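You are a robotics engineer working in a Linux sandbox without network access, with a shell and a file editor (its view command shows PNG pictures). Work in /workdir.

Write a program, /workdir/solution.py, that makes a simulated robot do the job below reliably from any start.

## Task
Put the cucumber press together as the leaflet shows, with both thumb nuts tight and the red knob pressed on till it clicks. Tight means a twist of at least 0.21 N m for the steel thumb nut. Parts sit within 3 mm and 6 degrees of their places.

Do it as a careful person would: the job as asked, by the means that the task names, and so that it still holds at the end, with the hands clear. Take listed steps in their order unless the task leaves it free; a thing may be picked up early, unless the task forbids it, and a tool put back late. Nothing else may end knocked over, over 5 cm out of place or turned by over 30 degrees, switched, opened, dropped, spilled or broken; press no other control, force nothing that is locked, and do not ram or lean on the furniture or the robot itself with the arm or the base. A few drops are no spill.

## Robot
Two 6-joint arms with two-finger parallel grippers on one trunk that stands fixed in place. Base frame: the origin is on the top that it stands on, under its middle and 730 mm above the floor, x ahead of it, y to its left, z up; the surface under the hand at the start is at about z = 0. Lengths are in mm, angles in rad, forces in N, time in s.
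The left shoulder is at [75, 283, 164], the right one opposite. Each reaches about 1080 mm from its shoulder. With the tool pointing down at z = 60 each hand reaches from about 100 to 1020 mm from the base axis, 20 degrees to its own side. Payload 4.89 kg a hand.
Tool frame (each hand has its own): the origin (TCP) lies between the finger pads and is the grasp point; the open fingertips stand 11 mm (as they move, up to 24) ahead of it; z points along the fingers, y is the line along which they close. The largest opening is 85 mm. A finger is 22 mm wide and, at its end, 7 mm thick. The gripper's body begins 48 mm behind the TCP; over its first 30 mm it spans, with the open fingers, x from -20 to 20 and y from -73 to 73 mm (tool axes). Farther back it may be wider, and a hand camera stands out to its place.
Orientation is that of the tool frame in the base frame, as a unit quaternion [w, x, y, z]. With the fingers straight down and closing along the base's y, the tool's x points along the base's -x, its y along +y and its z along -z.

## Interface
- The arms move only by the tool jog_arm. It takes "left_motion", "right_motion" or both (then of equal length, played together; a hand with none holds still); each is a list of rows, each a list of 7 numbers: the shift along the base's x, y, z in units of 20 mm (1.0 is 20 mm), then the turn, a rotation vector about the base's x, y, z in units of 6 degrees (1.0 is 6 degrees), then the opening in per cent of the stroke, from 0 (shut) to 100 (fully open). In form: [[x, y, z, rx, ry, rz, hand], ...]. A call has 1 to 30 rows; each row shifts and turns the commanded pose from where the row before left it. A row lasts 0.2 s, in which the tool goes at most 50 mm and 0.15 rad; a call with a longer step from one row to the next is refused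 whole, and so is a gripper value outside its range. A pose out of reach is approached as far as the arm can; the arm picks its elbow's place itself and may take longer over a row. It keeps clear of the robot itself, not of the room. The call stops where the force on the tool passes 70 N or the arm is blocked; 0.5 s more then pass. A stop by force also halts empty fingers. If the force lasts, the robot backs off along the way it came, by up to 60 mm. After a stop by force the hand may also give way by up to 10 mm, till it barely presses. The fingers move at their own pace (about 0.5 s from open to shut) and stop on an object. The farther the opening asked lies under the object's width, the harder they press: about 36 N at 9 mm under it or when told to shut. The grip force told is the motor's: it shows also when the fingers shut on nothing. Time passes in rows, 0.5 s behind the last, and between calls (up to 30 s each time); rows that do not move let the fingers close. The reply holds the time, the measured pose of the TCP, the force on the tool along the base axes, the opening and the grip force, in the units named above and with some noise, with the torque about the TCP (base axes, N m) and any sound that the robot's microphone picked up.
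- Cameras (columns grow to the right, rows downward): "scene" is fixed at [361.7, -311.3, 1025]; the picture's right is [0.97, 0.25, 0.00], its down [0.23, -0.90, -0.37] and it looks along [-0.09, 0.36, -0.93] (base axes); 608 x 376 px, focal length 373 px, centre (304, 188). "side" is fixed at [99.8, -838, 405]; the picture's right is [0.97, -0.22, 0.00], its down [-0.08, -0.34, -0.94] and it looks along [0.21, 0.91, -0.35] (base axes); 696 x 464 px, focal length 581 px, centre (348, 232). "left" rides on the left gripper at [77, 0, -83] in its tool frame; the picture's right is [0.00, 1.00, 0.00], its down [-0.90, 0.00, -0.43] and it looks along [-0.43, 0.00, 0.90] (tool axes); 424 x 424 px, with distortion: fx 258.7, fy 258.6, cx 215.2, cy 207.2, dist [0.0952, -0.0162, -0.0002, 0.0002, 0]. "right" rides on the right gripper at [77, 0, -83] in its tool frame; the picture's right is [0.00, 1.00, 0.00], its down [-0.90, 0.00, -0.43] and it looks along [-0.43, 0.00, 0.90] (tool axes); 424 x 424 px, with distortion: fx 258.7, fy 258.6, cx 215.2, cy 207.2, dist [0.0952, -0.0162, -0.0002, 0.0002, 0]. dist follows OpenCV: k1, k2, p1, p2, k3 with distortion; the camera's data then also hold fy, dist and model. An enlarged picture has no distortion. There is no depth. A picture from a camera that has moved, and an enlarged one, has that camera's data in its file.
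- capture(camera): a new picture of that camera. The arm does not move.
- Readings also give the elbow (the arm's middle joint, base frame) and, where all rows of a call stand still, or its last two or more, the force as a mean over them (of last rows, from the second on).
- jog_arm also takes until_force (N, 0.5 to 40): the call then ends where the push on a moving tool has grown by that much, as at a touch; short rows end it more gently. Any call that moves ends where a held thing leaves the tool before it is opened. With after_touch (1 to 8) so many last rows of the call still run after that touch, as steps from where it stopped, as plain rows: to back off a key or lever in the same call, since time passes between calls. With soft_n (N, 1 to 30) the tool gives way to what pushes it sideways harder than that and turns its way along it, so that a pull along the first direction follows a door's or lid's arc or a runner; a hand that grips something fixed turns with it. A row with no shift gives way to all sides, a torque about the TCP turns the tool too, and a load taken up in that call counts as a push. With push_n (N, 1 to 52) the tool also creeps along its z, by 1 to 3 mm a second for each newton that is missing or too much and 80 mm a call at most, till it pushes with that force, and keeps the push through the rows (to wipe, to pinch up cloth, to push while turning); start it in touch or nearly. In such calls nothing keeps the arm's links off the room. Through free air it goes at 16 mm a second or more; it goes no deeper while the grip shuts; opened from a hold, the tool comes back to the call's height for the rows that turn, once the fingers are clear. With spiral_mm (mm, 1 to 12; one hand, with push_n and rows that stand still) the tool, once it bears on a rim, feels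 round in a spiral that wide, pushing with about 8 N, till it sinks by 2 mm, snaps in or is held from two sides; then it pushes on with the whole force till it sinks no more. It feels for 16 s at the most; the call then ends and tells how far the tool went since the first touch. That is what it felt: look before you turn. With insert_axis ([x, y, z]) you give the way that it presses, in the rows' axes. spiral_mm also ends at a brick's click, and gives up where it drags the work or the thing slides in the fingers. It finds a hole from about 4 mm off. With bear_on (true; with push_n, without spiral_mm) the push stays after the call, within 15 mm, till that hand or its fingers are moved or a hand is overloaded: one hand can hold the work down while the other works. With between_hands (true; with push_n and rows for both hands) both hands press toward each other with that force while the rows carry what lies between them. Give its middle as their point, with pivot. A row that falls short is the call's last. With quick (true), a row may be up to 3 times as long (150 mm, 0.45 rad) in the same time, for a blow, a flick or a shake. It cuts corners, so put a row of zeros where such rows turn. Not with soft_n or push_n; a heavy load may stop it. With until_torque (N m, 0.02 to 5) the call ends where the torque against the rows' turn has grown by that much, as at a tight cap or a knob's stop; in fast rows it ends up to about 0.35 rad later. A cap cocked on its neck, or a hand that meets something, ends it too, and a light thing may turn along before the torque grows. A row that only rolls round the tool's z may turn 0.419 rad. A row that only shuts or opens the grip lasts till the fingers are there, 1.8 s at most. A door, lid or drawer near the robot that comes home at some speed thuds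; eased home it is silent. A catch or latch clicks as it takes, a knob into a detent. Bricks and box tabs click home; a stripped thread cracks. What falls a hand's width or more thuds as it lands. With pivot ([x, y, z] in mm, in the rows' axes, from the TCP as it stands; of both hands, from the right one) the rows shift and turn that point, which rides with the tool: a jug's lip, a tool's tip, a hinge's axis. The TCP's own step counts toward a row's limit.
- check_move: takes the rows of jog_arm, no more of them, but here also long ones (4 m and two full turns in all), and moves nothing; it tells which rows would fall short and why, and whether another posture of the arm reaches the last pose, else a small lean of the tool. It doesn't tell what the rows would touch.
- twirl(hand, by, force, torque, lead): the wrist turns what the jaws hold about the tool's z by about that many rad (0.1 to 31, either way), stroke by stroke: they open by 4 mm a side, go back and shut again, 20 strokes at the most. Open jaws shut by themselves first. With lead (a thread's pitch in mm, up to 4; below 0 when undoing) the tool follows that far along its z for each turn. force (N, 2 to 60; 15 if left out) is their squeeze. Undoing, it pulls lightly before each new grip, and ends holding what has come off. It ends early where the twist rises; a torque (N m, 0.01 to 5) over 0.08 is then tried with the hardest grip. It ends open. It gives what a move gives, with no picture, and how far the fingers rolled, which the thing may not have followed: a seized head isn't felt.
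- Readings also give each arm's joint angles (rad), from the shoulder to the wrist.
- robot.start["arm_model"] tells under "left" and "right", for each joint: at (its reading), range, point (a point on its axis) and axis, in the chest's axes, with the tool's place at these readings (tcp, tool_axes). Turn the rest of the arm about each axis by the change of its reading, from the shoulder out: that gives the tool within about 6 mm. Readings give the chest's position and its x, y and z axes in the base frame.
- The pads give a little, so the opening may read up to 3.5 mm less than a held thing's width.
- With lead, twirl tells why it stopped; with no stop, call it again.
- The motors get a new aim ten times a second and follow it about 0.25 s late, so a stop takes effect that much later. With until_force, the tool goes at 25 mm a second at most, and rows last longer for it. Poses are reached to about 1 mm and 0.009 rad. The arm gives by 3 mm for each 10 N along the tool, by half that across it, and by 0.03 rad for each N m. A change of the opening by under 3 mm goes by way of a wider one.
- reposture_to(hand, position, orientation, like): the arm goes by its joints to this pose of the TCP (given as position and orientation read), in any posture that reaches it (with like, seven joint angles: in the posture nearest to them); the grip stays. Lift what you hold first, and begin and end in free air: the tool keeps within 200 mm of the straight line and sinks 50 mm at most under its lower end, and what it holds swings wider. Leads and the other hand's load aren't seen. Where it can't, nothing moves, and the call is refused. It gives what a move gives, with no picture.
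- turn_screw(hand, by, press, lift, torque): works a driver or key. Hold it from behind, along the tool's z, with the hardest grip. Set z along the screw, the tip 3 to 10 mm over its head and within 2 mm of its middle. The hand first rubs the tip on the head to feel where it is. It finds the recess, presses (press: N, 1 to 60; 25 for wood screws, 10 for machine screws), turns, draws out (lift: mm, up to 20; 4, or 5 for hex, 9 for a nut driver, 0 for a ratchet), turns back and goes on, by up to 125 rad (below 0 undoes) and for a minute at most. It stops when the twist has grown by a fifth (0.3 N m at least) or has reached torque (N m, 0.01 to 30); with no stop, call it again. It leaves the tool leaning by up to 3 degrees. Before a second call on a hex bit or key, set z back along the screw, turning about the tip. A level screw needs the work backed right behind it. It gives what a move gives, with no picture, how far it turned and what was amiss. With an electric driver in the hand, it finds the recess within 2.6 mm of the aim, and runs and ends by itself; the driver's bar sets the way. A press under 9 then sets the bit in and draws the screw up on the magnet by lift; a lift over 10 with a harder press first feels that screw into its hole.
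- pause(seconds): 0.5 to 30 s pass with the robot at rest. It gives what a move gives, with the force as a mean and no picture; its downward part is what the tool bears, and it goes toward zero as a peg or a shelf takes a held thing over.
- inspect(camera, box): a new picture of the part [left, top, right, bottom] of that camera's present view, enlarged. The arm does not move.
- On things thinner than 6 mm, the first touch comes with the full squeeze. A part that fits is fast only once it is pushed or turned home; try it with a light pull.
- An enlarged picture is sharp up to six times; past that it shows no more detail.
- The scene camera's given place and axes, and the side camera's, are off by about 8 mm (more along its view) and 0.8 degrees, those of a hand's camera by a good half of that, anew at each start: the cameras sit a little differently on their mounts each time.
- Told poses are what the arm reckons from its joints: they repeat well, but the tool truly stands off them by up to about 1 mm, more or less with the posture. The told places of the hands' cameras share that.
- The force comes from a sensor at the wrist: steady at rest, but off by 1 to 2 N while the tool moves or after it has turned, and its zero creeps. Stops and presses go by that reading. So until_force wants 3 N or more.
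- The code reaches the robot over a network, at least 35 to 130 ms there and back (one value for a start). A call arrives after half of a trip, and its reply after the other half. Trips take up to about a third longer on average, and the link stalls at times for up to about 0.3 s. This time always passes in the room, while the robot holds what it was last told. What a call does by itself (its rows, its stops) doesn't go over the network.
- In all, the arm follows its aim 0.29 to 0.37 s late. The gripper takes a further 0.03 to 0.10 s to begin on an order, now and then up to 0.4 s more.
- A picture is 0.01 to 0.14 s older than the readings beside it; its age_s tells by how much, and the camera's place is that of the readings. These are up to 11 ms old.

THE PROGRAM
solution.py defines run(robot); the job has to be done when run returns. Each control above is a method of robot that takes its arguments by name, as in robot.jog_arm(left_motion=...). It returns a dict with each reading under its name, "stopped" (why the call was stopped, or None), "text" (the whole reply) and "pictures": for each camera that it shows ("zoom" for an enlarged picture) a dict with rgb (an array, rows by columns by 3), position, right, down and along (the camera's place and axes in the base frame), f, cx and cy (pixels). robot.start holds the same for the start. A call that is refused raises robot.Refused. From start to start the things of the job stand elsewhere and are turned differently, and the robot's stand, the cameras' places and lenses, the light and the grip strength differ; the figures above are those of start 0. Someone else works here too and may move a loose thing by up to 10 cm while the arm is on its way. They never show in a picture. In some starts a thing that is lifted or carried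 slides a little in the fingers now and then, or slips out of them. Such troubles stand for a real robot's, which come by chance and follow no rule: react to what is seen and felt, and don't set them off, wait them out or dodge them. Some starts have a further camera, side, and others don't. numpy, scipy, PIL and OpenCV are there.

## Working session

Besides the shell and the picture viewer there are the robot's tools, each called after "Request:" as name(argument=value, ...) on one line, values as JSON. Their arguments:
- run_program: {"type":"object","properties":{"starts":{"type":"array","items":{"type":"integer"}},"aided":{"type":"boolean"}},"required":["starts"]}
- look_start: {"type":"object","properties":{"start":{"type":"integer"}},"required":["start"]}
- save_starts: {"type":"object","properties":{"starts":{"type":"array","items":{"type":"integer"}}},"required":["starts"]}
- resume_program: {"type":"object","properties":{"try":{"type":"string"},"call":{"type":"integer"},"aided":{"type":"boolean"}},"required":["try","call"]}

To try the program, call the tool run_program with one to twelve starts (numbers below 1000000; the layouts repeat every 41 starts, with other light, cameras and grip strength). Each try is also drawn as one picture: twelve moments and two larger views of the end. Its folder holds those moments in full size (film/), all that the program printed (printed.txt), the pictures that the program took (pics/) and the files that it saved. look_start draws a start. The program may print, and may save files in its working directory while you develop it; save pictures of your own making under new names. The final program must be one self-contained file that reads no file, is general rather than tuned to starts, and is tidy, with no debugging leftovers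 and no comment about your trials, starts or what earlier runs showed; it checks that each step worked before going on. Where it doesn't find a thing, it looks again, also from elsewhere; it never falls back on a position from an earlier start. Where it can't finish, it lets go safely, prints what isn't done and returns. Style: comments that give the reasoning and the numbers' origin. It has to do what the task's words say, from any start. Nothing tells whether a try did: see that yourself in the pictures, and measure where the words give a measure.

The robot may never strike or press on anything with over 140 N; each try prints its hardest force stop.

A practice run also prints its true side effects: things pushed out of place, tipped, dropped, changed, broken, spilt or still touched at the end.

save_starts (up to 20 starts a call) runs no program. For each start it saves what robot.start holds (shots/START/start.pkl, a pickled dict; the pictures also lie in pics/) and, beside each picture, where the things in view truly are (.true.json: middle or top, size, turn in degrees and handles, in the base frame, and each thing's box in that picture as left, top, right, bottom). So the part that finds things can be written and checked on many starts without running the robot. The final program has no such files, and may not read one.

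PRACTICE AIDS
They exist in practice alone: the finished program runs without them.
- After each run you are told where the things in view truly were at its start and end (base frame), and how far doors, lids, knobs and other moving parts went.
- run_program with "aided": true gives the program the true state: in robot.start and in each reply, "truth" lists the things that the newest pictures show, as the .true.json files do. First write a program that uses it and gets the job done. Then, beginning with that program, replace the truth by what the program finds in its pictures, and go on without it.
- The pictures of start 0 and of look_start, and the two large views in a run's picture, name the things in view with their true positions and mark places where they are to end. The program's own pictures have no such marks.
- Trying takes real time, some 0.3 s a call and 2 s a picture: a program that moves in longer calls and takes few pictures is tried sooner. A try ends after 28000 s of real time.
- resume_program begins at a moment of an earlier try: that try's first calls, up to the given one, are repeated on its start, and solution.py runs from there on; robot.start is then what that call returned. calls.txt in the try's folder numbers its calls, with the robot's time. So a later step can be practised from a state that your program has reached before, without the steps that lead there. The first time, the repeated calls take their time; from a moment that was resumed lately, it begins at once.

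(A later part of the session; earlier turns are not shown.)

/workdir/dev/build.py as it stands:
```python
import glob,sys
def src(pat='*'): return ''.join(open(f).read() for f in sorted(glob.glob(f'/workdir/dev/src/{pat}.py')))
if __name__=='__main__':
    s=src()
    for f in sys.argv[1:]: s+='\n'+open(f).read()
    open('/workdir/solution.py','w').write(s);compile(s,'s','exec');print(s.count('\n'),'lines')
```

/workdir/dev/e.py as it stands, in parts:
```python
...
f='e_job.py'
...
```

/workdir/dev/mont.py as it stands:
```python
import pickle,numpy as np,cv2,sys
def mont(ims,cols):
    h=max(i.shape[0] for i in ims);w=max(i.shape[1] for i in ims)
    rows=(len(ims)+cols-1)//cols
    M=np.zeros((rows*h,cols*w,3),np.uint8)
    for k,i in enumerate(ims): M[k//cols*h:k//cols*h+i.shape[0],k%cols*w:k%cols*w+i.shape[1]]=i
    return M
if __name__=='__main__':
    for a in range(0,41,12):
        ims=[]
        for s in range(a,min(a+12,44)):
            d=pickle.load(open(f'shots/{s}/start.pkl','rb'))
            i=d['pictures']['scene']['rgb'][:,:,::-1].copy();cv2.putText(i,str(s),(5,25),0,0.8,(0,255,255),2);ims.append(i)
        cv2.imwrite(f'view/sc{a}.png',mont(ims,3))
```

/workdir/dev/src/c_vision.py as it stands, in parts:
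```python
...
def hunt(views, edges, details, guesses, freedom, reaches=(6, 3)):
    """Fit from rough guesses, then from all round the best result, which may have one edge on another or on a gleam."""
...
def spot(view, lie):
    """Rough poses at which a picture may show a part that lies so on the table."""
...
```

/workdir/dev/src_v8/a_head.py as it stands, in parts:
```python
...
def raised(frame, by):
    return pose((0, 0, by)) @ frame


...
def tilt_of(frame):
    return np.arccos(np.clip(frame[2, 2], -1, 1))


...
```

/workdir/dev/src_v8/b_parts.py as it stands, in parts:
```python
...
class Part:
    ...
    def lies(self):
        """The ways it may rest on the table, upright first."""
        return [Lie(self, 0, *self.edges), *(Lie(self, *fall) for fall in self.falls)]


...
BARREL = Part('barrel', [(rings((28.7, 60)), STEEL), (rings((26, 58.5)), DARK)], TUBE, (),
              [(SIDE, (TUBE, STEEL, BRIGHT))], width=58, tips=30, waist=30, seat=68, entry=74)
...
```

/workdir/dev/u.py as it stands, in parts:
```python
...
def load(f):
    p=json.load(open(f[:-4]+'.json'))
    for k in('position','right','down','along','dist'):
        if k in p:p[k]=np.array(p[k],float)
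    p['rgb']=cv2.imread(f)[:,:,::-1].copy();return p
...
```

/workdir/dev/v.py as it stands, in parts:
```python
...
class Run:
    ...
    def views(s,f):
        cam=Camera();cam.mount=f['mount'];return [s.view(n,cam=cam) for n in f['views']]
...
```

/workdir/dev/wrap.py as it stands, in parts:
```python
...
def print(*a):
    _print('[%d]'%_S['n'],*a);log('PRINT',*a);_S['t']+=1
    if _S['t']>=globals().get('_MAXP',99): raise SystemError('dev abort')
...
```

View /tmp/m.png

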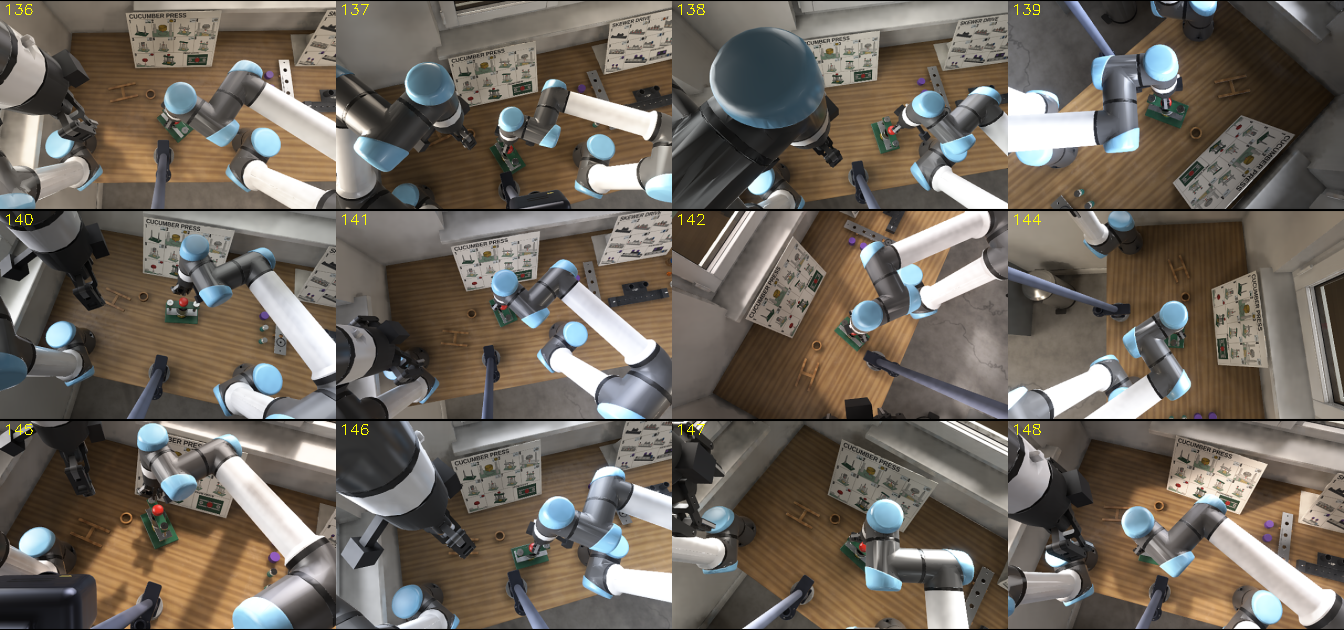

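View /workdir/runs/040_start146/film.png

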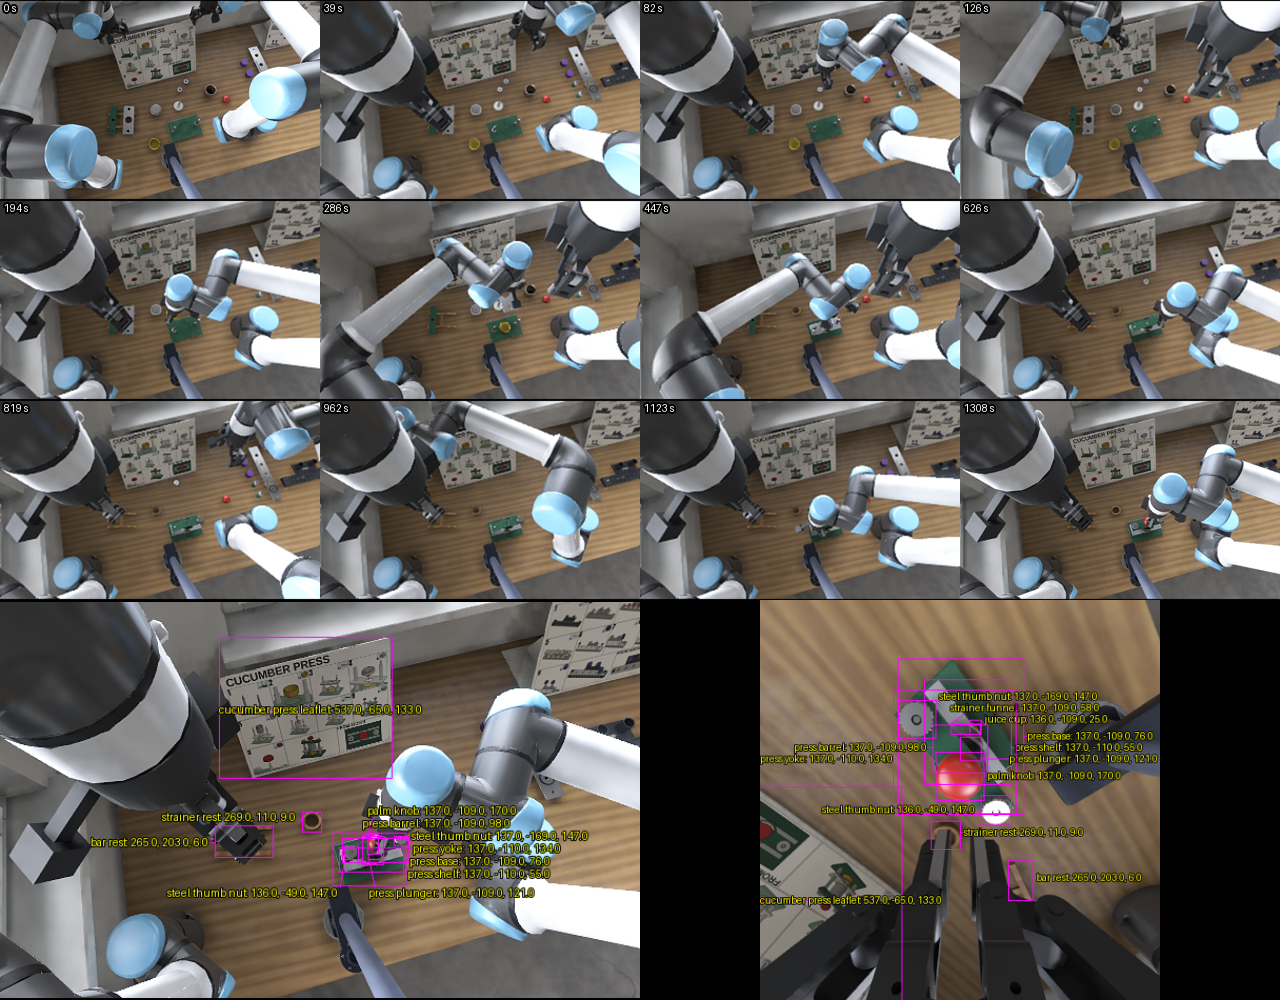

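Request:
run_program(starts=[149,150,151,153,154,155,156,157,158,159,161,162])

```text
start 149: the program ran to its end; ended at 991 s after 670 calls; force stops 0; side effects: none; picture: runs/041_start149/film.png
truly, at the start (base frame, mm): press base middle [324.0, -26.0, 76.0], turned -164.0 degrees; juice cup middle [149.0, 8.0, 13.0], turned 78.0 degrees; press shelf middle [388.0, 220.0, 15.0], turned 13.0 degrees; strainer funnel middle [178.0, 158.0, 18.0], turned -124.0 degrees; press barrel middle [323.0, -278.0, 30.0], turned 70.0 degrees; press plunger middle [121.0, -266.0, 47.0], turned 121.0 degrees; press yoke middle [370.0, 301.0, 17.0], turned 13.0 degrees; steel thumb nut middle [333.0, -364.0, 8.0], turned 56.0 degrees; steel thumb nut middle [207.0, -262.0, 8.0], turned 66.0 degrees; palm knob middle [138.0, -95.0, 13.0], turned -43.0 degrees; cucumber press leaflet middle [560.0, -60.0, 133.0], turned -88.0 degrees; bar rest middle [380.0, 257.0, 6.0], turned 13.0 degrees; cell cap middle [415.0, -515.0, 13.0], turned -90.0 degrees; cell cap middle [340.0, -515.0, 13.0], turned -90.0 degrees
truly, at the end (base frame, mm): press base middle [324.0, -26.0, 76.0], turned -164.0 degrees; press shelf middle [324.0, -25.0, 55.0], turned 16.0 degrees; strainer funnel middle [325.0, -26.0, 58.0], turned -83.0 degrees; press barrel middle [325.0, -25.0, 98.0], turned 66.0 degrees; press plunger middle [324.0, -25.0, 121.0], turned 116.0 degrees; press yoke middle [324.0, -26.0, 134.0], turned 16.0 degrees; steel thumb nut middle [382.0, -10.0, 147.0], turned -17.0 degrees; steel thumb nut middle [266.0, -42.0, 147.0], turned 90.0 degrees; palm knob middle [324.0, -25.0, 170.0], turned -122.0 degrees; cucumber press leaflet middle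 [560.0, -60.0, 133.0], turned -88.0 degrees; strainer rest middle [178.0, 158.0, 9.0], turned -124.0 degrees; bar rest middle [380.0, 257.0, 6.0], turned 13.0 degrees
Setback: the plunger has been moved.
A thumb nut is tight at 0.29 N m.
A thumb nut is tight at 0.30 N m.
The knob has clicked.

start 150: the program ran to its end; ended at 1261 s after 855 calls; force stops 0; side effects: none; picture: runs/041_start150/film.png
truly, at the start (base frame, mm): press base middle [375.0, 33.0, 76.0], turned -23.0 degrees; juice cup middle [203.0, -60.0, 13.0], turned 67.0 degrees; press shelf middle [189.0, 267.0, 15.0], turned -26.0 degrees; strainer funnel middle [186.0, 48.0, 16.0], turned -12.0 degrees; press barrel middle [443.0, -197.0, 30.0], turned 171.0 degrees; press plunger middle [131.0, -232.0, 47.0], turned -119.0 degrees; press yoke middle [226.0, 341.0, 17.0], turned -26.0 degrees; steel thumb nut middle [126.0, -83.0, 8.0], turned -98.0 degrees; steel thumb nut middle [287.0, -147.0, 8.0], turned -17.0 degrees; palm knob middle [216.0, -168.0, 13.0], turned -168.0 degrees; cucumber press leaflet middle [602.0, -27.0, 133.0], turned -87.0 degrees; cell cap middle [465.0, -465.0, 13.0], turned -90.0 degrees; strainer rest middle [365.0, 170.0, 9.0], turned -90.0 degrees
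truly, at the end (base frame, mm): press base middle [375.0, 32.0, 76.0], turned -24.0 degrees; juice cup middle [376.0, 32.0, 25.0], turned 23.0 degrees; press shelf middle [375.0, 32.0, 55.0], turned 156.0 degrees; strainer funnel middle [376.0, 32.0, 58.0], turned 32.0 degrees; press barrel middle [376.0, 31.0, 98.0], turned 170.0 degrees; press plunger middle [376.0, 32.0, 121.0], turned 60.0 degrees; press yoke middle [376.0, 33.0, 134.0], turned -24.0 degrees; steel thumb nut middle [320.0, 56.0, 147.0], turned -166.0 degrees; steel thumb nut middle [430.0, 8.0, 147.0], turned 112.0 degrees; palm knob middle [376.0, 32.0, 170.0], turned -173.0 degrees; cucumber press leaflet middle [602.0, -27.0, 133.0], turned -87.0 degrees; strainer rest middle [365.0, 170.0, 9.0], turned -90.0 degrees; bar rest middle [206.0, 301.0, 6.0], turned -26.0 degrees
truly, parts that move: second left window sash turns from 0 (shut) to 80 (open) degrees: 0 at the start, 0 to 0 on the way, 0 at the end
Setback: the plunger does not go home.
A thumb nut is tight at 0.32 N m.
A thumb nut is tight at 0.33 N m.
Setback: the knob has been moved.
The knob has clicked.

start 151: the program ran to its end; ended at 1028 s after 682 calls; force stops 0; side effects: none; picture: runs/041_start151/film.png
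truly, at the start (base frame, mm): press base middle [232.0, -21.0, 76.0], turned 169.0 degrees; juice cup middle [240.0, 123.0, 13.0], turned -14.0 degrees; press shelf middle [270.0, 379.0, 15.0], turned -5.0 degrees; strainer funnel middle [78.0, 159.0, 16.0], turned 39.0 degrees; press barrel middle [432.0, -72.0, 30.0], turned -61.0 degrees; press plunger middle [165.0, 110.0, 47.0], turned -89.0 degrees; press yoke middle [278.0, 462.0, 17.0], turned -5.0 degrees; steel thumb nut middle [400.0, 78.0, 8.0], turned 86.0 degrees; steel thumb nut middle [297.0, -123.0, 8.0], turned 91.0 degrees; palm knob middle [227.0, -153.0, 13.0], turned -18.0 degrees; cucumber press leaflet middle [619.0, 155.0, 133.0], turned -88.0 degrees; cell cap middle [465.0, -365.0, 13.0], turned -90.0 degrees; cell cap middle [390.0, -365.0, 13.0], turned -90.0 degrees
truly, at the end (base frame, mm): press base middle [232.0, -22.0, 76.0], turned 168.0 degrees; juice cup middle [232.0, -22.0, 25.0], turned -30.0 degrees; press shelf middle [232.0, -21.0, 55.0], turned -12.0 degrees; strainer funnel middle [232.0, -21.0, 58.0], turned 83.0 degrees; press barrel middle [232.0, -21.0, 98.0], turned -62.0 degrees; press plunger middle [233.0, -21.0, 121.0], turned 0.0 degrees; press yoke middle [233.0, -21.0, 134.0], turned 168.0 degrees; steel thumb nut middle [173.0, -10.0, 147.0], turned -48.0 degrees; steel thumb nut middle [291.0, -34.0, 147.0], turned -33.0 degrees; palm knob middle [233.0, -21.0, 171.0], turned -154.0 degrees; strainer rest middle [365.0, 270.0, 9.0], turned -90.0 degrees
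Setback: the yoke has to be stood up and gripped anew.
A thumb nut is tight at 0.30 N m.
A thumb nut is tight at 0.28 N m.
The knob has clicked.

start 153: the program ran to its end; ended at 965 s after 628 calls; force stops 0; side effects: none; picture: runs/041_start153/film.png
truly, at the start (base frame, mm): press base middle [243.0, -108.0, 76.0], turned -11.0 degrees; juice cup middle [408.0, -153.0, 13.0], turned -122.0 degrees; press shelf middle [357.0, 189.0, 15.0], turned 29.0 degrees; strainer funnel middle [265.0, 35.0, 16.0], turned 179.0 degrees; press barrel middle [457.0, -52.0, 30.0], turned 124.0 degrees; press plunger middle [309.0, -284.0, 47.0], turned 158.0 degrees; press yoke middle [317.0, 262.0, 17.0], turned 29.0 degrees; steel thumb nut middle [384.0, -427.0, 8.0], turned 170.0 degrees; steel thumb nut middle [233.0, -220.0, 8.0], turned 105.0 degrees; palm knob middle [392.0, -298.0, 13.0], turned -125.0 degrees; cucumber press leaflet middle [615.0, -53.0, 133.0], turned -90.0 degrees; bar rest middle [339.0, 223.0, 6.0], turned 29.0 degrees; strainer rest middle [365.0, 70.0, 9.0], turned -90.0 degrees; cell cap middle [465.0, -565.0, 13.0], turned -90.0 degrees; cell cap middle [390.0, -565.0, 13.0], turned -90.0 degrees
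truly, at the end (base frame, mm): press base middle [242.0, -109.0, 76.0], turned -12.0 degrees; juice cup middle [242.0, -109.0, 25.0], turned -123.0 degrees; press shelf middle [243.0, -109.0, 55.0], turned -12.0 degrees; strainer funnel middle [243.0, -109.0, 58.0], turned -137.0 degrees; press barrel middle [242.0, -109.0, 98.0], turned 138.0 degrees; press plunger middle [242.0, -109.0, 121.0], turned 171.0 degrees; press yoke middle [243.0, -109.0, 134.0], turned -12.0 degrees; steel thumb nut middle [301.0, -121.0, 147.0], turned -168.0 degrees; steel thumb nut middle [184.0, -97.0, 147.0], turned 21.0 degrees; palm knob middle [242.0, -109.0, 170.0], turned 129.0 degrees; strainer rest middle [365.0, 70.0, 9.0], turned -90.0 degrees; cucumber press leaflet middle [615.0, -53.0, 133.0], turned -90.0 degrees
A thumb nut is tight at 0.36 N m.
A thumb nut is tight at 0.31 N m.
The knob has clicked.

start 154: the program ran to its end; ended at 914 s after 613 calls; force stops 0; side effects: none; picture: runs/041_start154/film.png
truly, at the start (base frame, mm): press base middle [345.0, -18.0, 76.0], turned 174.0 degrees; juice cup middle [161.0, -94.0, 13.0], turned 144.0 degrees; press shelf middle [400.0, 245.0, 15.0], turned 31.0 degrees; strainer funnel middle [281.0, -150.0, 16.0], turned -139.0 degrees; press barrel middle [440.0, -141.0, 30.0], turned 76.0 degrees; press plunger middle [355.0, -272.0, 47.0], turned 118.0 degrees; press yoke middle [358.0, 316.0, 17.0], turned 31.0 degrees; steel thumb nut middle [175.0, -190.0, 8.0], turned -148.0 degrees; steel thumb nut middle [113.0, -251.0, 8.0], turned -172.0 degrees; palm knob middle [374.0, -346.0, 13.0], turned -7.0 degrees; bar rest middle [381.0, 278.0, 6.0], turned 31.0 degrees; cucumber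 press leaflet middle [604.0, 55.0, 133.0], turned -88.0 degrees; strainer rest middle [365.0, 120.0, 9.0], turned -90.0 degrees
truly, at the end (base frame, mm): press base middle [345.0, -18.0, 76.0], turned 173.0 degrees; juice cup middle [345.0, -17.0, 25.0], turned 117.0 degrees; press shelf middle [345.0, -17.0, 55.0], turned -6.0 degrees; strainer funnel middle [345.0, -17.0, 58.0], turned -120.0 degrees; press barrel middle [345.0, -17.0, 98.0], turned 80.0 degrees; press plunger middle [345.0, -17.0, 121.0], turned -133.0 degrees; press yoke middle [345.0, -17.0, 134.0], turned -7.0 degrees; steel thumb nut middle [404.0, -24.0, 147.0], turned -126.0 degrees; steel thumb nut middle [285.0, -11.0, 147.0], turned -178.0 degrees; palm knob middle [345.0, -17.0, 170.0], turned -94.0 degrees; strainer rest middle [365.0, 120.0, 9.0], turned -90.0 degrees; cucumber press leaflet middle [604.0, 55.0, 133.0], turned -88.0 degrees; bar rest middle [382.0, 277.0, 6.0], turned 31.0 degrees
A thumb nut is tight at 0.37 N m.
A thumb nut is tight at 0.29 N m.
The knob has clicked.

start 155: the simulator could not run this start; take another

start 156: the program ran to its end; ended at 1131 s after 771 calls; force stops 0; side effects: none; picture: runs/041_start156/film.png
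truly, at the start (base frame, mm): press base middle [372.0, -76.0, 76.0], turned -155.0 degrees; juice cup middle [237.0, 80.0, 13.0], turned 45.0 degrees; press shelf middle [413.0, 162.0, 15.0], turned -9.0 degrees; strainer funnel middle [174.0, -84.0, 16.0], turned -159.0 degrees; press barrel middle [128.0, -224.0, 30.0], turned 41.0 degrees; press plunger middle [423.0, -221.0, 47.0], turned -7.0 degrees; press yoke middle [426.0, 244.0, 17.0], turned -9.0 degrees; steel thumb nut middle [346.0, -349.0, 8.0], turned 98.0 degrees; steel thumb nut middle [441.0, -293.0, 8.0], turned 177.0 degrees; palm knob middle [358.0, -421.0, 13.0], turned 89.0 degrees; bar rest middle [419.0, 199.0, 6.0], turned -9.0 degrees; strainer rest middle [365.0, 70.0, 9.0], turned -90.0 degrees; cucumber press leaflet middle [606.0, -161.0, 133.0], turned -85.0 degrees; cell cap middle [465.0, -565.0, 13.0], turned -90.0 degrees; cell cap middle [390.0, -565.0, 13.0], turned -90.0 degrees; round cell middle [320.0, -565.0, 25.0], turned -90.0 degrees
truly, at the end (base frame, mm): press base middle [372.0, -76.0, 76.0], turned -156.0 degrees; juice cup middle [371.0, -76.0, 25.0], turned 50.0 degrees; press shelf middle [372.0, -76.0, 55.0], turned 24.0 degrees; strainer funnel middle [373.0, -75.0, 58.0], turned -124.0 degrees; press barrel middle [373.0, -75.0, 98.0], turned 145.0 degrees; press plunger middle [372.0, -75.0, 121.0], turned 29.0 degrees; press yoke middle [372.0, -76.0, 134.0], turned 25.0 degrees; steel thumb nut middle [317.0, -101.0, 147.0], turned 84.0 degrees; steel thumb nut middle [427.0, -52.0, 147.0], turned 103.0 degrees; palm knob middle [372.0, -75.0, 170.0], turned 94.0 degrees; strainer rest middle [365.0, 70.0, 9.0], turned -90.0 degrees; cucumber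 press leaflet middle [606.0, -161.0, 133.0], turned -85.0 degrees; bar rest middle [419.0, 200.0, 6.0], turned -9.0 degrees
Setback: the yoke does not go home.
A thumb nut is tight at 0.30 N m.
A thumb nut is tight at 0.28 N m.
The knob has clicked.

start 157: the program ran to its end; ended at 1099 s after 752 calls; force stops 0; side effects: none; picture: runs/041_start157/film.png
truly, at the start (base frame, mm): press base middle [280.0, -111.0, 76.0], turned -87.0 degrees; juice cup middle [106.0, 67.0, 13.0], turned 176.0 degrees; press shelf middle [347.0, 151.0, 15.0], turned -1.0 degrees; strainer funnel middle [404.0, -120.0, 16.0], turned 107.0 degrees; press barrel middle [257.0, -418.0, 30.0], turned 104.0 degrees; press plunger middle [158.0, -21.0, 47.0], turned -179.0 degrees; press yoke middle [349.0, 234.0, 17.0], turned -1.0 degrees; steel thumb nut middle [375.0, -190.0, 8.0], turned 167.0 degrees; steel thumb nut middle [449.0, -244.0, 8.0], turned -86.0 degrees; palm knob middle [225.0, -257.0, 13.0], turned 116.0 degrees; cucumber press leaflet middle [581.0, -148.0, 133.0], turned -90.0 degrees; cell cap middle [465.0, -565.0, 13.0], turned -90.0 degrees; strainer rest middle [365.0, 70.0, 9.0], turned -90.0 degrees; cell cap middle [390.0, -565.0, 13.0], turned -90.0 degrees; bar rest middle [348.0, 189.0, 6.0], turned -1.0 degrees; round cell middle [320.0, -565.0, 25.0], turned -90.0 degrees
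truly, at the end (base frame, mm): press base middle [279.0, -111.0, 76.0], turned -88.0 degrees; juice cup middle [280.0, -110.0, 25.0], turned 168.0 degrees; press shelf middle [280.0, -112.0, 55.0], turned 92.0 degrees; strainer funnel middle [280.0, -112.0, 58.0], turned 62.0 degrees; press barrel middle [280.0, -113.0, 98.0], turned -98.0 degrees; press plunger middle [280.0, -112.0, 121.0], turned -112.0 degrees; press yoke middle [280.0, -111.0, 134.0], turned 92.0 degrees; steel thumb nut middle [282.0, -171.0, 147.0], turned 174.0 degrees; steel thumb nut middle [277.0, -51.0, 147.0], turned -52.0 degrees; palm knob middle [280.0, -112.0, 171.0], turned 145.0 degrees; strainer rest middle [365.0, 70.0, 9.0], turned -90.0 degrees; cucumber press leaflet middle [581.0, -148.0, 133.0], turned -90.0 degrees; bar rest middle [348.0, 188.0, 6.0], turned -1.0 degrees
Setback: the juice cup has been moved.
Setback: the juice cup has to be stood up and gripped anew.
A thumb nut is tight at 0.39 N m.
A thumb nut is tight at 0.32 N m.
The knob has clicked.

start 158: the program ran to its end; ended at 896 s after 604 calls; force stops 0; side effects: none; picture: runs/041_start158/film.png
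truly, at the start (base frame, mm): press base middle [210.0, 13.0, 76.0], turned 178.0 degrees; juice cup middle [466.0, 126.0, 13.0], turned 101.0 degrees; press shelf middle [275.0, 301.0, 15.0], turned -24.0 degrees; strainer funnel middle [375.0, 84.0, 16.0], turned -139.0 degrees; press barrel middle [338.0, -210.0, 30.0], turned -139.0 degrees; press plunger middle [357.0, -45.0, 47.0], turned -37.0 degrees; press yoke middle [309.0, 377.0, 17.0], turned -24.0 degrees; steel thumb nut middle [437.0, -49.0, 8.0], turned 102.0 degrees; steel thumb nut middle [255.0, -90.0, 8.0], turned -48.0 degrees; palm knob middle [555.0, -301.0, 13.0], turned 125.0 degrees; cucumber press leaflet middle [622.0, 36.0, 133.0], turned -91.0 degrees; bar rest middle [291.0, 336.0, 6.0], turned -24.0 degrees; strainer rest middle [365.0, 170.0, 9.0], turned -90.0 degrees
truly, at the end (base frame, mm): press base middle [210.0, 12.0, 76.0], turned 178.0 degrees; juice cup middle [210.0, 11.0, 25.0], turned 158.0 degrees; press shelf middle [210.0, 12.0, 55.0], turned -2.0 degrees; strainer funnel middle [210.0, 13.0, 58.0], turned -57.0 degrees; press barrel middle [210.0, 13.0, 98.0], turned -131.0 degrees; press plunger middle [211.0, 13.0, 121.0], turned -164.0 degrees; press yoke middle [210.0, 13.0, 134.0], turned -2.0 degrees; steel thumb nut middle [270.0, 10.0, 147.0], turned -14.0 degrees; steel thumb nut middle [150.0, 14.0, 147.0], turned -165.0 degrees; palm knob middle [211.0, 13.0, 170.0], turned 28.0 degrees; strainer rest middle [365.0, 170.0, 9.0], turned -90.0 degrees; bar rest middle [291.0, 336.0, 6.0], turned -24.0 degrees
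A thumb nut is tight at 0.37 N m.
A thumb nut is tight at 0.38 N m.
The knob has clicked.

start 159: the program ran to its end; ended at 924 s after 606 calls; force stops 0; side effects: none; picture: runs/041_start159/film.png
truly, at the start (base frame, mm): press base middle [152.0, -50.0, 76.0], turned -81.0 degrees; juice cup middle [182.0, 137.0, 13.0], turned 118.0 degrees; press shelf middle [363.0, 277.0, 15.0], turned 31.0 degrees; strainer funnel middle [415.0, 74.0, 16.0], turned -158.0 degrees; press barrel middle [280.0, -126.0, 30.0], turned 120.0 degrees; press plunger middle [454.0, -30.0, 47.0], turned -77.0 degrees; press yoke middle [320.0, 348.0, 17.0], turned 31.0 degrees; steel thumb nut middle [312.0, 19.0, 8.0], turned 43.0 degrees; steel thumb nut middle [164.0, -263.0, 8.0], turned -65.0 degrees; palm knob middle [426.0, -145.0, 13.0], turned 113.0 degrees; cucumber press leaflet middle [623.0, -37.0, 133.0], turned -90.0 degrees; bar rest middle [344.0, 310.0, 6.0], turned 31.0 degrees; strainer rest middle [365.0, 170.0, 9.0], turned -90.0 degrees; cell cap middle [465.0, -465.0, 13.0], turned -90.0 degrees; cell cap middle [390.0, -465.0, 13.0], turned -90.0 degrees
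truly, at the end (base frame, mm): press base middle [151.0, -50.0, 76.0], turned -81.0 degrees; juice cup middle [151.0, -50.0, 25.0], turned 132.0 degrees; press shelf middle [150.0, -50.0, 55.0], turned -82.0 degrees; strainer funnel middle [150.0, -49.0, 58.0], turned -159.0 degrees; press barrel middle [151.0, -49.0, 98.0], turned 134.0 degrees; press plunger middle [151.0, -49.0, 121.0], turned -71.0 degrees; press yoke middle [151.0, -50.0, 134.0], turned 99.0 degrees; steel thumb nut middle [160.0, -110.0, 147.0], turned -10.0 degrees; steel thumb nut middle [142.0, 9.0, 147.0], turned -65.0 degrees; palm knob middle [151.0, -49.0, 171.0], turned 37.0 degrees; strainer rest middle [365.0, 170.0, 9.0], turned -90.0 degrees
A thumb nut is tight at 0.44 N m.
A thumb nut is tight at 0.32 N m.
The knob has clicked.

start 161: the program ran to its end; ended at 1049 s after 705 calls; force stops 0; side effects: none; picture: runs/041_start161/film.png
truly, at the start (base frame, mm): press base middle [268.0, -95.0, 76.0], turned -86.0 degrees; juice cup middle [396.0, -72.0, 13.0], turned 104.0 degrees; press shelf middle [410.0, 184.0, 15.0], turned 0.0 degrees; strainer funnel middle [151.0, 12.0, 16.0], turned -54.0 degrees; press barrel middle [407.0, -394.0, 30.0], turned -152.0 degrees; press plunger middle [404.0, -166.0, 47.0], turned -145.0 degrees; press yoke middle [410.0, 267.0, 17.0], turned 0.0 degrees; steel thumb nut middle [154.0, -164.0, 8.0], turned -8.0 degrees; steel thumb nut middle [183.0, -313.0, 8.0], turned -144.0 degrees; palm knob middle [210.0, -428.0, 13.0], turned -134.0 degrees; cucumber press leaflet middle [570.0, -73.0, 133.0], turned -91.0 degrees; cell cap middle [465.0, -565.0, 13.0], turned -90.0 degrees; bar rest middle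 [410.0, 222.0, 6.0], turned 0.0 degrees; cell cap middle [390.0, -565.0, 13.0], turned -90.0 degrees; strainer rest middle [365.0, 70.0, 9.0], turned -90.0 degrees; round cell middle [320.0, -565.0, 25.0], turned -90.0 degrees
truly, at the end (base frame, mm): press base middle [267.0, -96.0, 76.0], turned -87.0 degrees; juice cup middle [268.0, -96.0, 25.0], turned 97.0 degrees; press shelf middle [267.0, -95.0, 55.0], turned 92.0 degrees; strainer funnel middle [268.0, -95.0, 58.0], turned -77.0 degrees; press barrel middle [268.0, -95.0, 98.0], turned -129.0 degrees; press plunger middle [268.0, -95.0, 121.0], turned -124.0 degrees; press yoke middle [268.0, -96.0, 134.0], turned 93.0 degrees; steel thumb nut middle [270.0, -156.0, 147.0], turned -17.0 degrees; steel thumb nut middle [265.0, -36.0, 147.0], turned -113.0 degrees; palm knob middle [268.0, -95.0, 170.0], turned 134.0 degrees; strainer rest middle [365.0, 70.0, 9.0], turned -90.0 degrees; cucumber press leaflet middle [570.0, -73.0, 133.0], turned -91.0 degrees
Setback: the plunger slipped out of the hand.
A thumb nut is tight at 0.35 N m.
A thumb nut is tight at 0.29 N m.
The knob has clicked.

start 162: the program ran to its end; ended at 954 s after 618 calls; force stops 0; side effects: none; picture: runs/041_start162/film.png
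truly, at the start (base frame, mm): press base middle [160.0, -95.0, 76.0], turned 69.0 degrees; juice cup middle [184.0, 147.0, 13.0], turned 13.0 degrees; press shelf middle [367.0, 196.0, 15.0], turned 1.0 degrees; strainer funnel middle [399.0, -40.0, 16.0], turned -5.0 degrees; press barrel middle [376.0, -305.0, 30.0], turned -58.0 degrees; press plunger middle [443.0, -200.0, 47.0], turned -76.0 degrees; press yoke middle [365.0, 279.0, 17.0], turned 1.0 degrees; steel thumb nut middle [376.0, -148.0, 8.0], turned -33.0 degrees; steel thumb nut middle [427.0, -443.0, 8.0], turned 31.0 degrees; palm knob middle [348.0, -467.0, 13.0], turned 153.0 degrees; cucumber press leaflet middle [617.0, -53.0, 133.0], turned -92.0 degrees; strainer rest middle [365.0, 70.0, 9.0], turned -90.0 degrees; bar rest middle [366.0, 234.0, 6.0], turned 1.0 degrees; cell cap middle [465.0, -565.0, 13.0], turned -90.0 degrees; cell cap middle [390.0, -565.0, 13.0], turned -90.0 degrees; round cell middle [320.0, -565.0, 25.0], turned -90.0 degrees
truly, at the end (base frame, mm): press base middle [160.0, -95.0, 76.0], turned 68.0 degrees; juice cup middle [159.0, -95.0, 25.0], turned -20.0 degrees; press shelf middle [161.0, -95.0, 55.0], turned 68.0 degrees; strainer funnel middle [161.0, -94.0, 58.0], turned -53.0 degrees; press barrel middle [161.0, -94.0, 98.0], turned -45.0 degrees; press plunger middle [161.0, -95.0, 121.0], turned -78.0 degrees; press yoke middle [161.0, -95.0, 134.0], turned 68.0 degrees; steel thumb nut middle [138.0, -151.0, 147.0], turned -116.0 degrees; steel thumb nut middle [182.0, -40.0, 147.0], turned 160.0 degrees; palm knob middle [161.0, -95.0, 170.0], turned -59.0 degrees; strainer rest middle [365.0, 70.0, 9.0], turned -90.0 degrees
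A thumb nut is tight at 0.32 N m.
A thumb nut is tight at 0.33 N m.
The knob has clicked.
```

```bash
cd /workdir; cmp solution.py dev/final_v8.py && echo same; python3 - <<'EOF'
import cv2,glob,numpy as np,json
def pics(s): return sorted(glob.glob('runs/041_start%d/pics/*_zoom.png'%s),key=lambda f:int(f.split('/')[-1].split('_')[0]))
def tile(f,t):
    im=cv2.resize(cv2.imread(f),(250,250),interpolation=cv2.INTER_AREA);cv2.putText(im,t,(3,14),0,0.5,(0,255,255),1);return im
def pos(f): return np.array(json.load(open(f[:-4]+'.json'))['position'])
fs=pics(149);wide=[f for f in fs if json.load(open(f[:-4]+'.json'))['f']<900 and np.hypot(*(pos(f)[:2]-(324,-26)))<90]
ims=[tile(f,'149 pic %d/%d'%(fs.index(f),len(fs))) for f in (wide[-3],wide[-1])]
m=cv2.imread('runs/041_start149/film.png');ims.append(cv2.resize(m[600:,760:1160],(250,250)))
for s in (150,156):
    fs=pics(s);P=np.array([pos(f) for f in fs])
    i=next(i for i in range(len(fs)-20) if np.ptp(P[i:i+20],axis=0).max()<14);ims.append(tile(fs[i+4],'%d stuck'%s));print(s,P[i-1:i+8,2].round(1))
cv2.imwrite('/tmp/m.png',np.hstack(ims))
EOF
```

```text
same
150 [313.7 238.8 241.6 238.8 241.2 238.8 241.3 238.8 241.6]
156 [293.3 258.4 263.8 258.5 263.5 258.1 263.6 258.2 263.6]
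```

View /tmp/m.png

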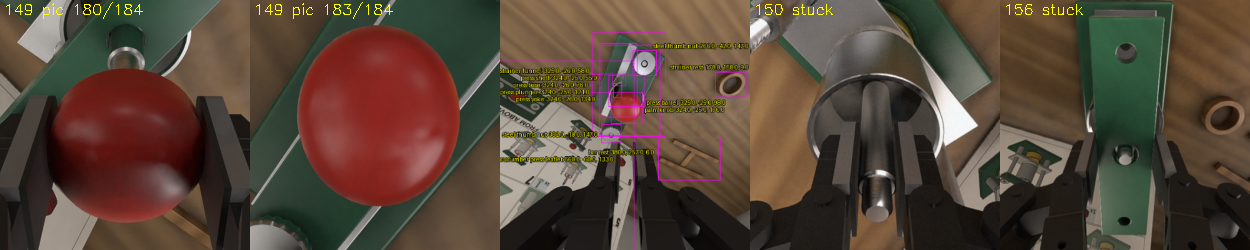

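```bash
cd /workdir; python3 - <<'EOF'
import cv2,glob,numpy as np,json
fs=sorted(glob.glob('runs/041_start149/pics/*_zoom.png'),key=lambda f:int(f.split('/')[-1].split('_')[0]))
def yel(f):
    h=cv2.cvtColor(cv2.imread(f),cv2.COLOR_BGR2HSV);return ((h[...,0]>19)&(h[...,0]<32)&(h[...,1]>170)&(h[...,2]>40)).mean()
Y=np.array([yel(f) for f in fs]);print([(i,round(float(y),3)) for i,y in enumerate(Y) if y>0.002][-14:])
ims=[]
for i in (30+Y[30:45].argmax(),*np.nonzero(Y>0.002)[0][[-4,-1]]):
    im=cv2.resize(cv2.imread(fs[i]),(280,280),interpolation=cv2.INTER_AREA);cv2.putText(im,str(i),(3,14),0,0.5,(0,255,255),1);ims.append(im)
ims.append(cv2.resize(cv2.imread(sorted(glob.glob('runs/041_start149/film/*'))[-1]),(448,280)))
cv2.imwrite('/tmp/m.png',np.hstack(ims))
EOF
cd dev; cat > r7.py <<'EOF'
from v import *
np.set_printoptions(precision=1,suppress=True)
R=Run('039_start127');rec=[r for r in R.S['recs'] if r['views'][0]==278][0];views=R.views(rec);lie=BARREL.lies[0]
roughs=spot(views[0],lie)[:2]
for h,fr in ((0,(10,10,0,0,0,0)),(0,(10,10,1,0,0,0)),(8,(10,10,10,.3,.3,0))):
    f,q=hunt(views,lie.edges,lie.details,[raised(r,h) for r in roughs],fr);print(f[:3,3],round(tilt_of(f),3),round(q,2))
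EOF
python3 r7.py
```

```text
[(32, 0.288), (33, 0.112), (34, 0.175), (40, 0.02), (45, 0.02), (46, 0.011), (49, 0.004), (52, 0.008), (53, 0.036), (54, 0.009), (55, 0.006), (56, 0.004), (83, 0.003), (93, 0.004)]
[ 271.9 -398.7    0. ] 0.0 0.75
[ 271.8 -398.7    2.7] 0.0 0.88
[ 269.5 -398.1    3. ] 0.041 0.89
```

View /tmp/m.png

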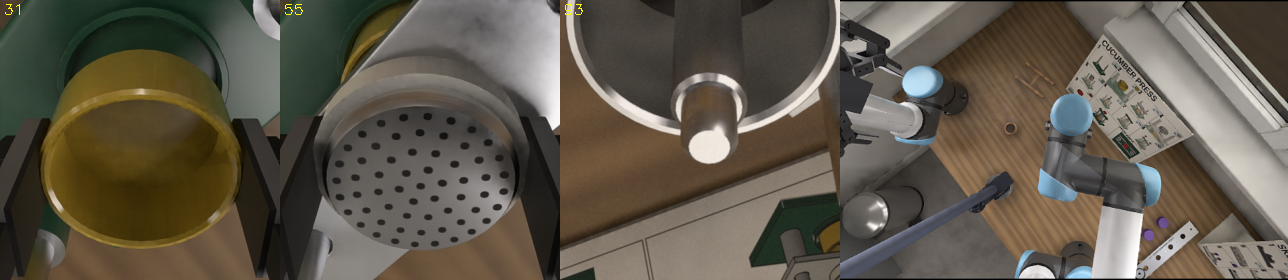

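```bash
cd /workdir && cmp solution.py dev/final_v8.py && echo same && python3 -m py_compile solution.py && wc -l solution.py && grep -nE "truth|open\(|pickle|np\.load|imread" solution.py | head
```

```text
same
1485 solution.py
```

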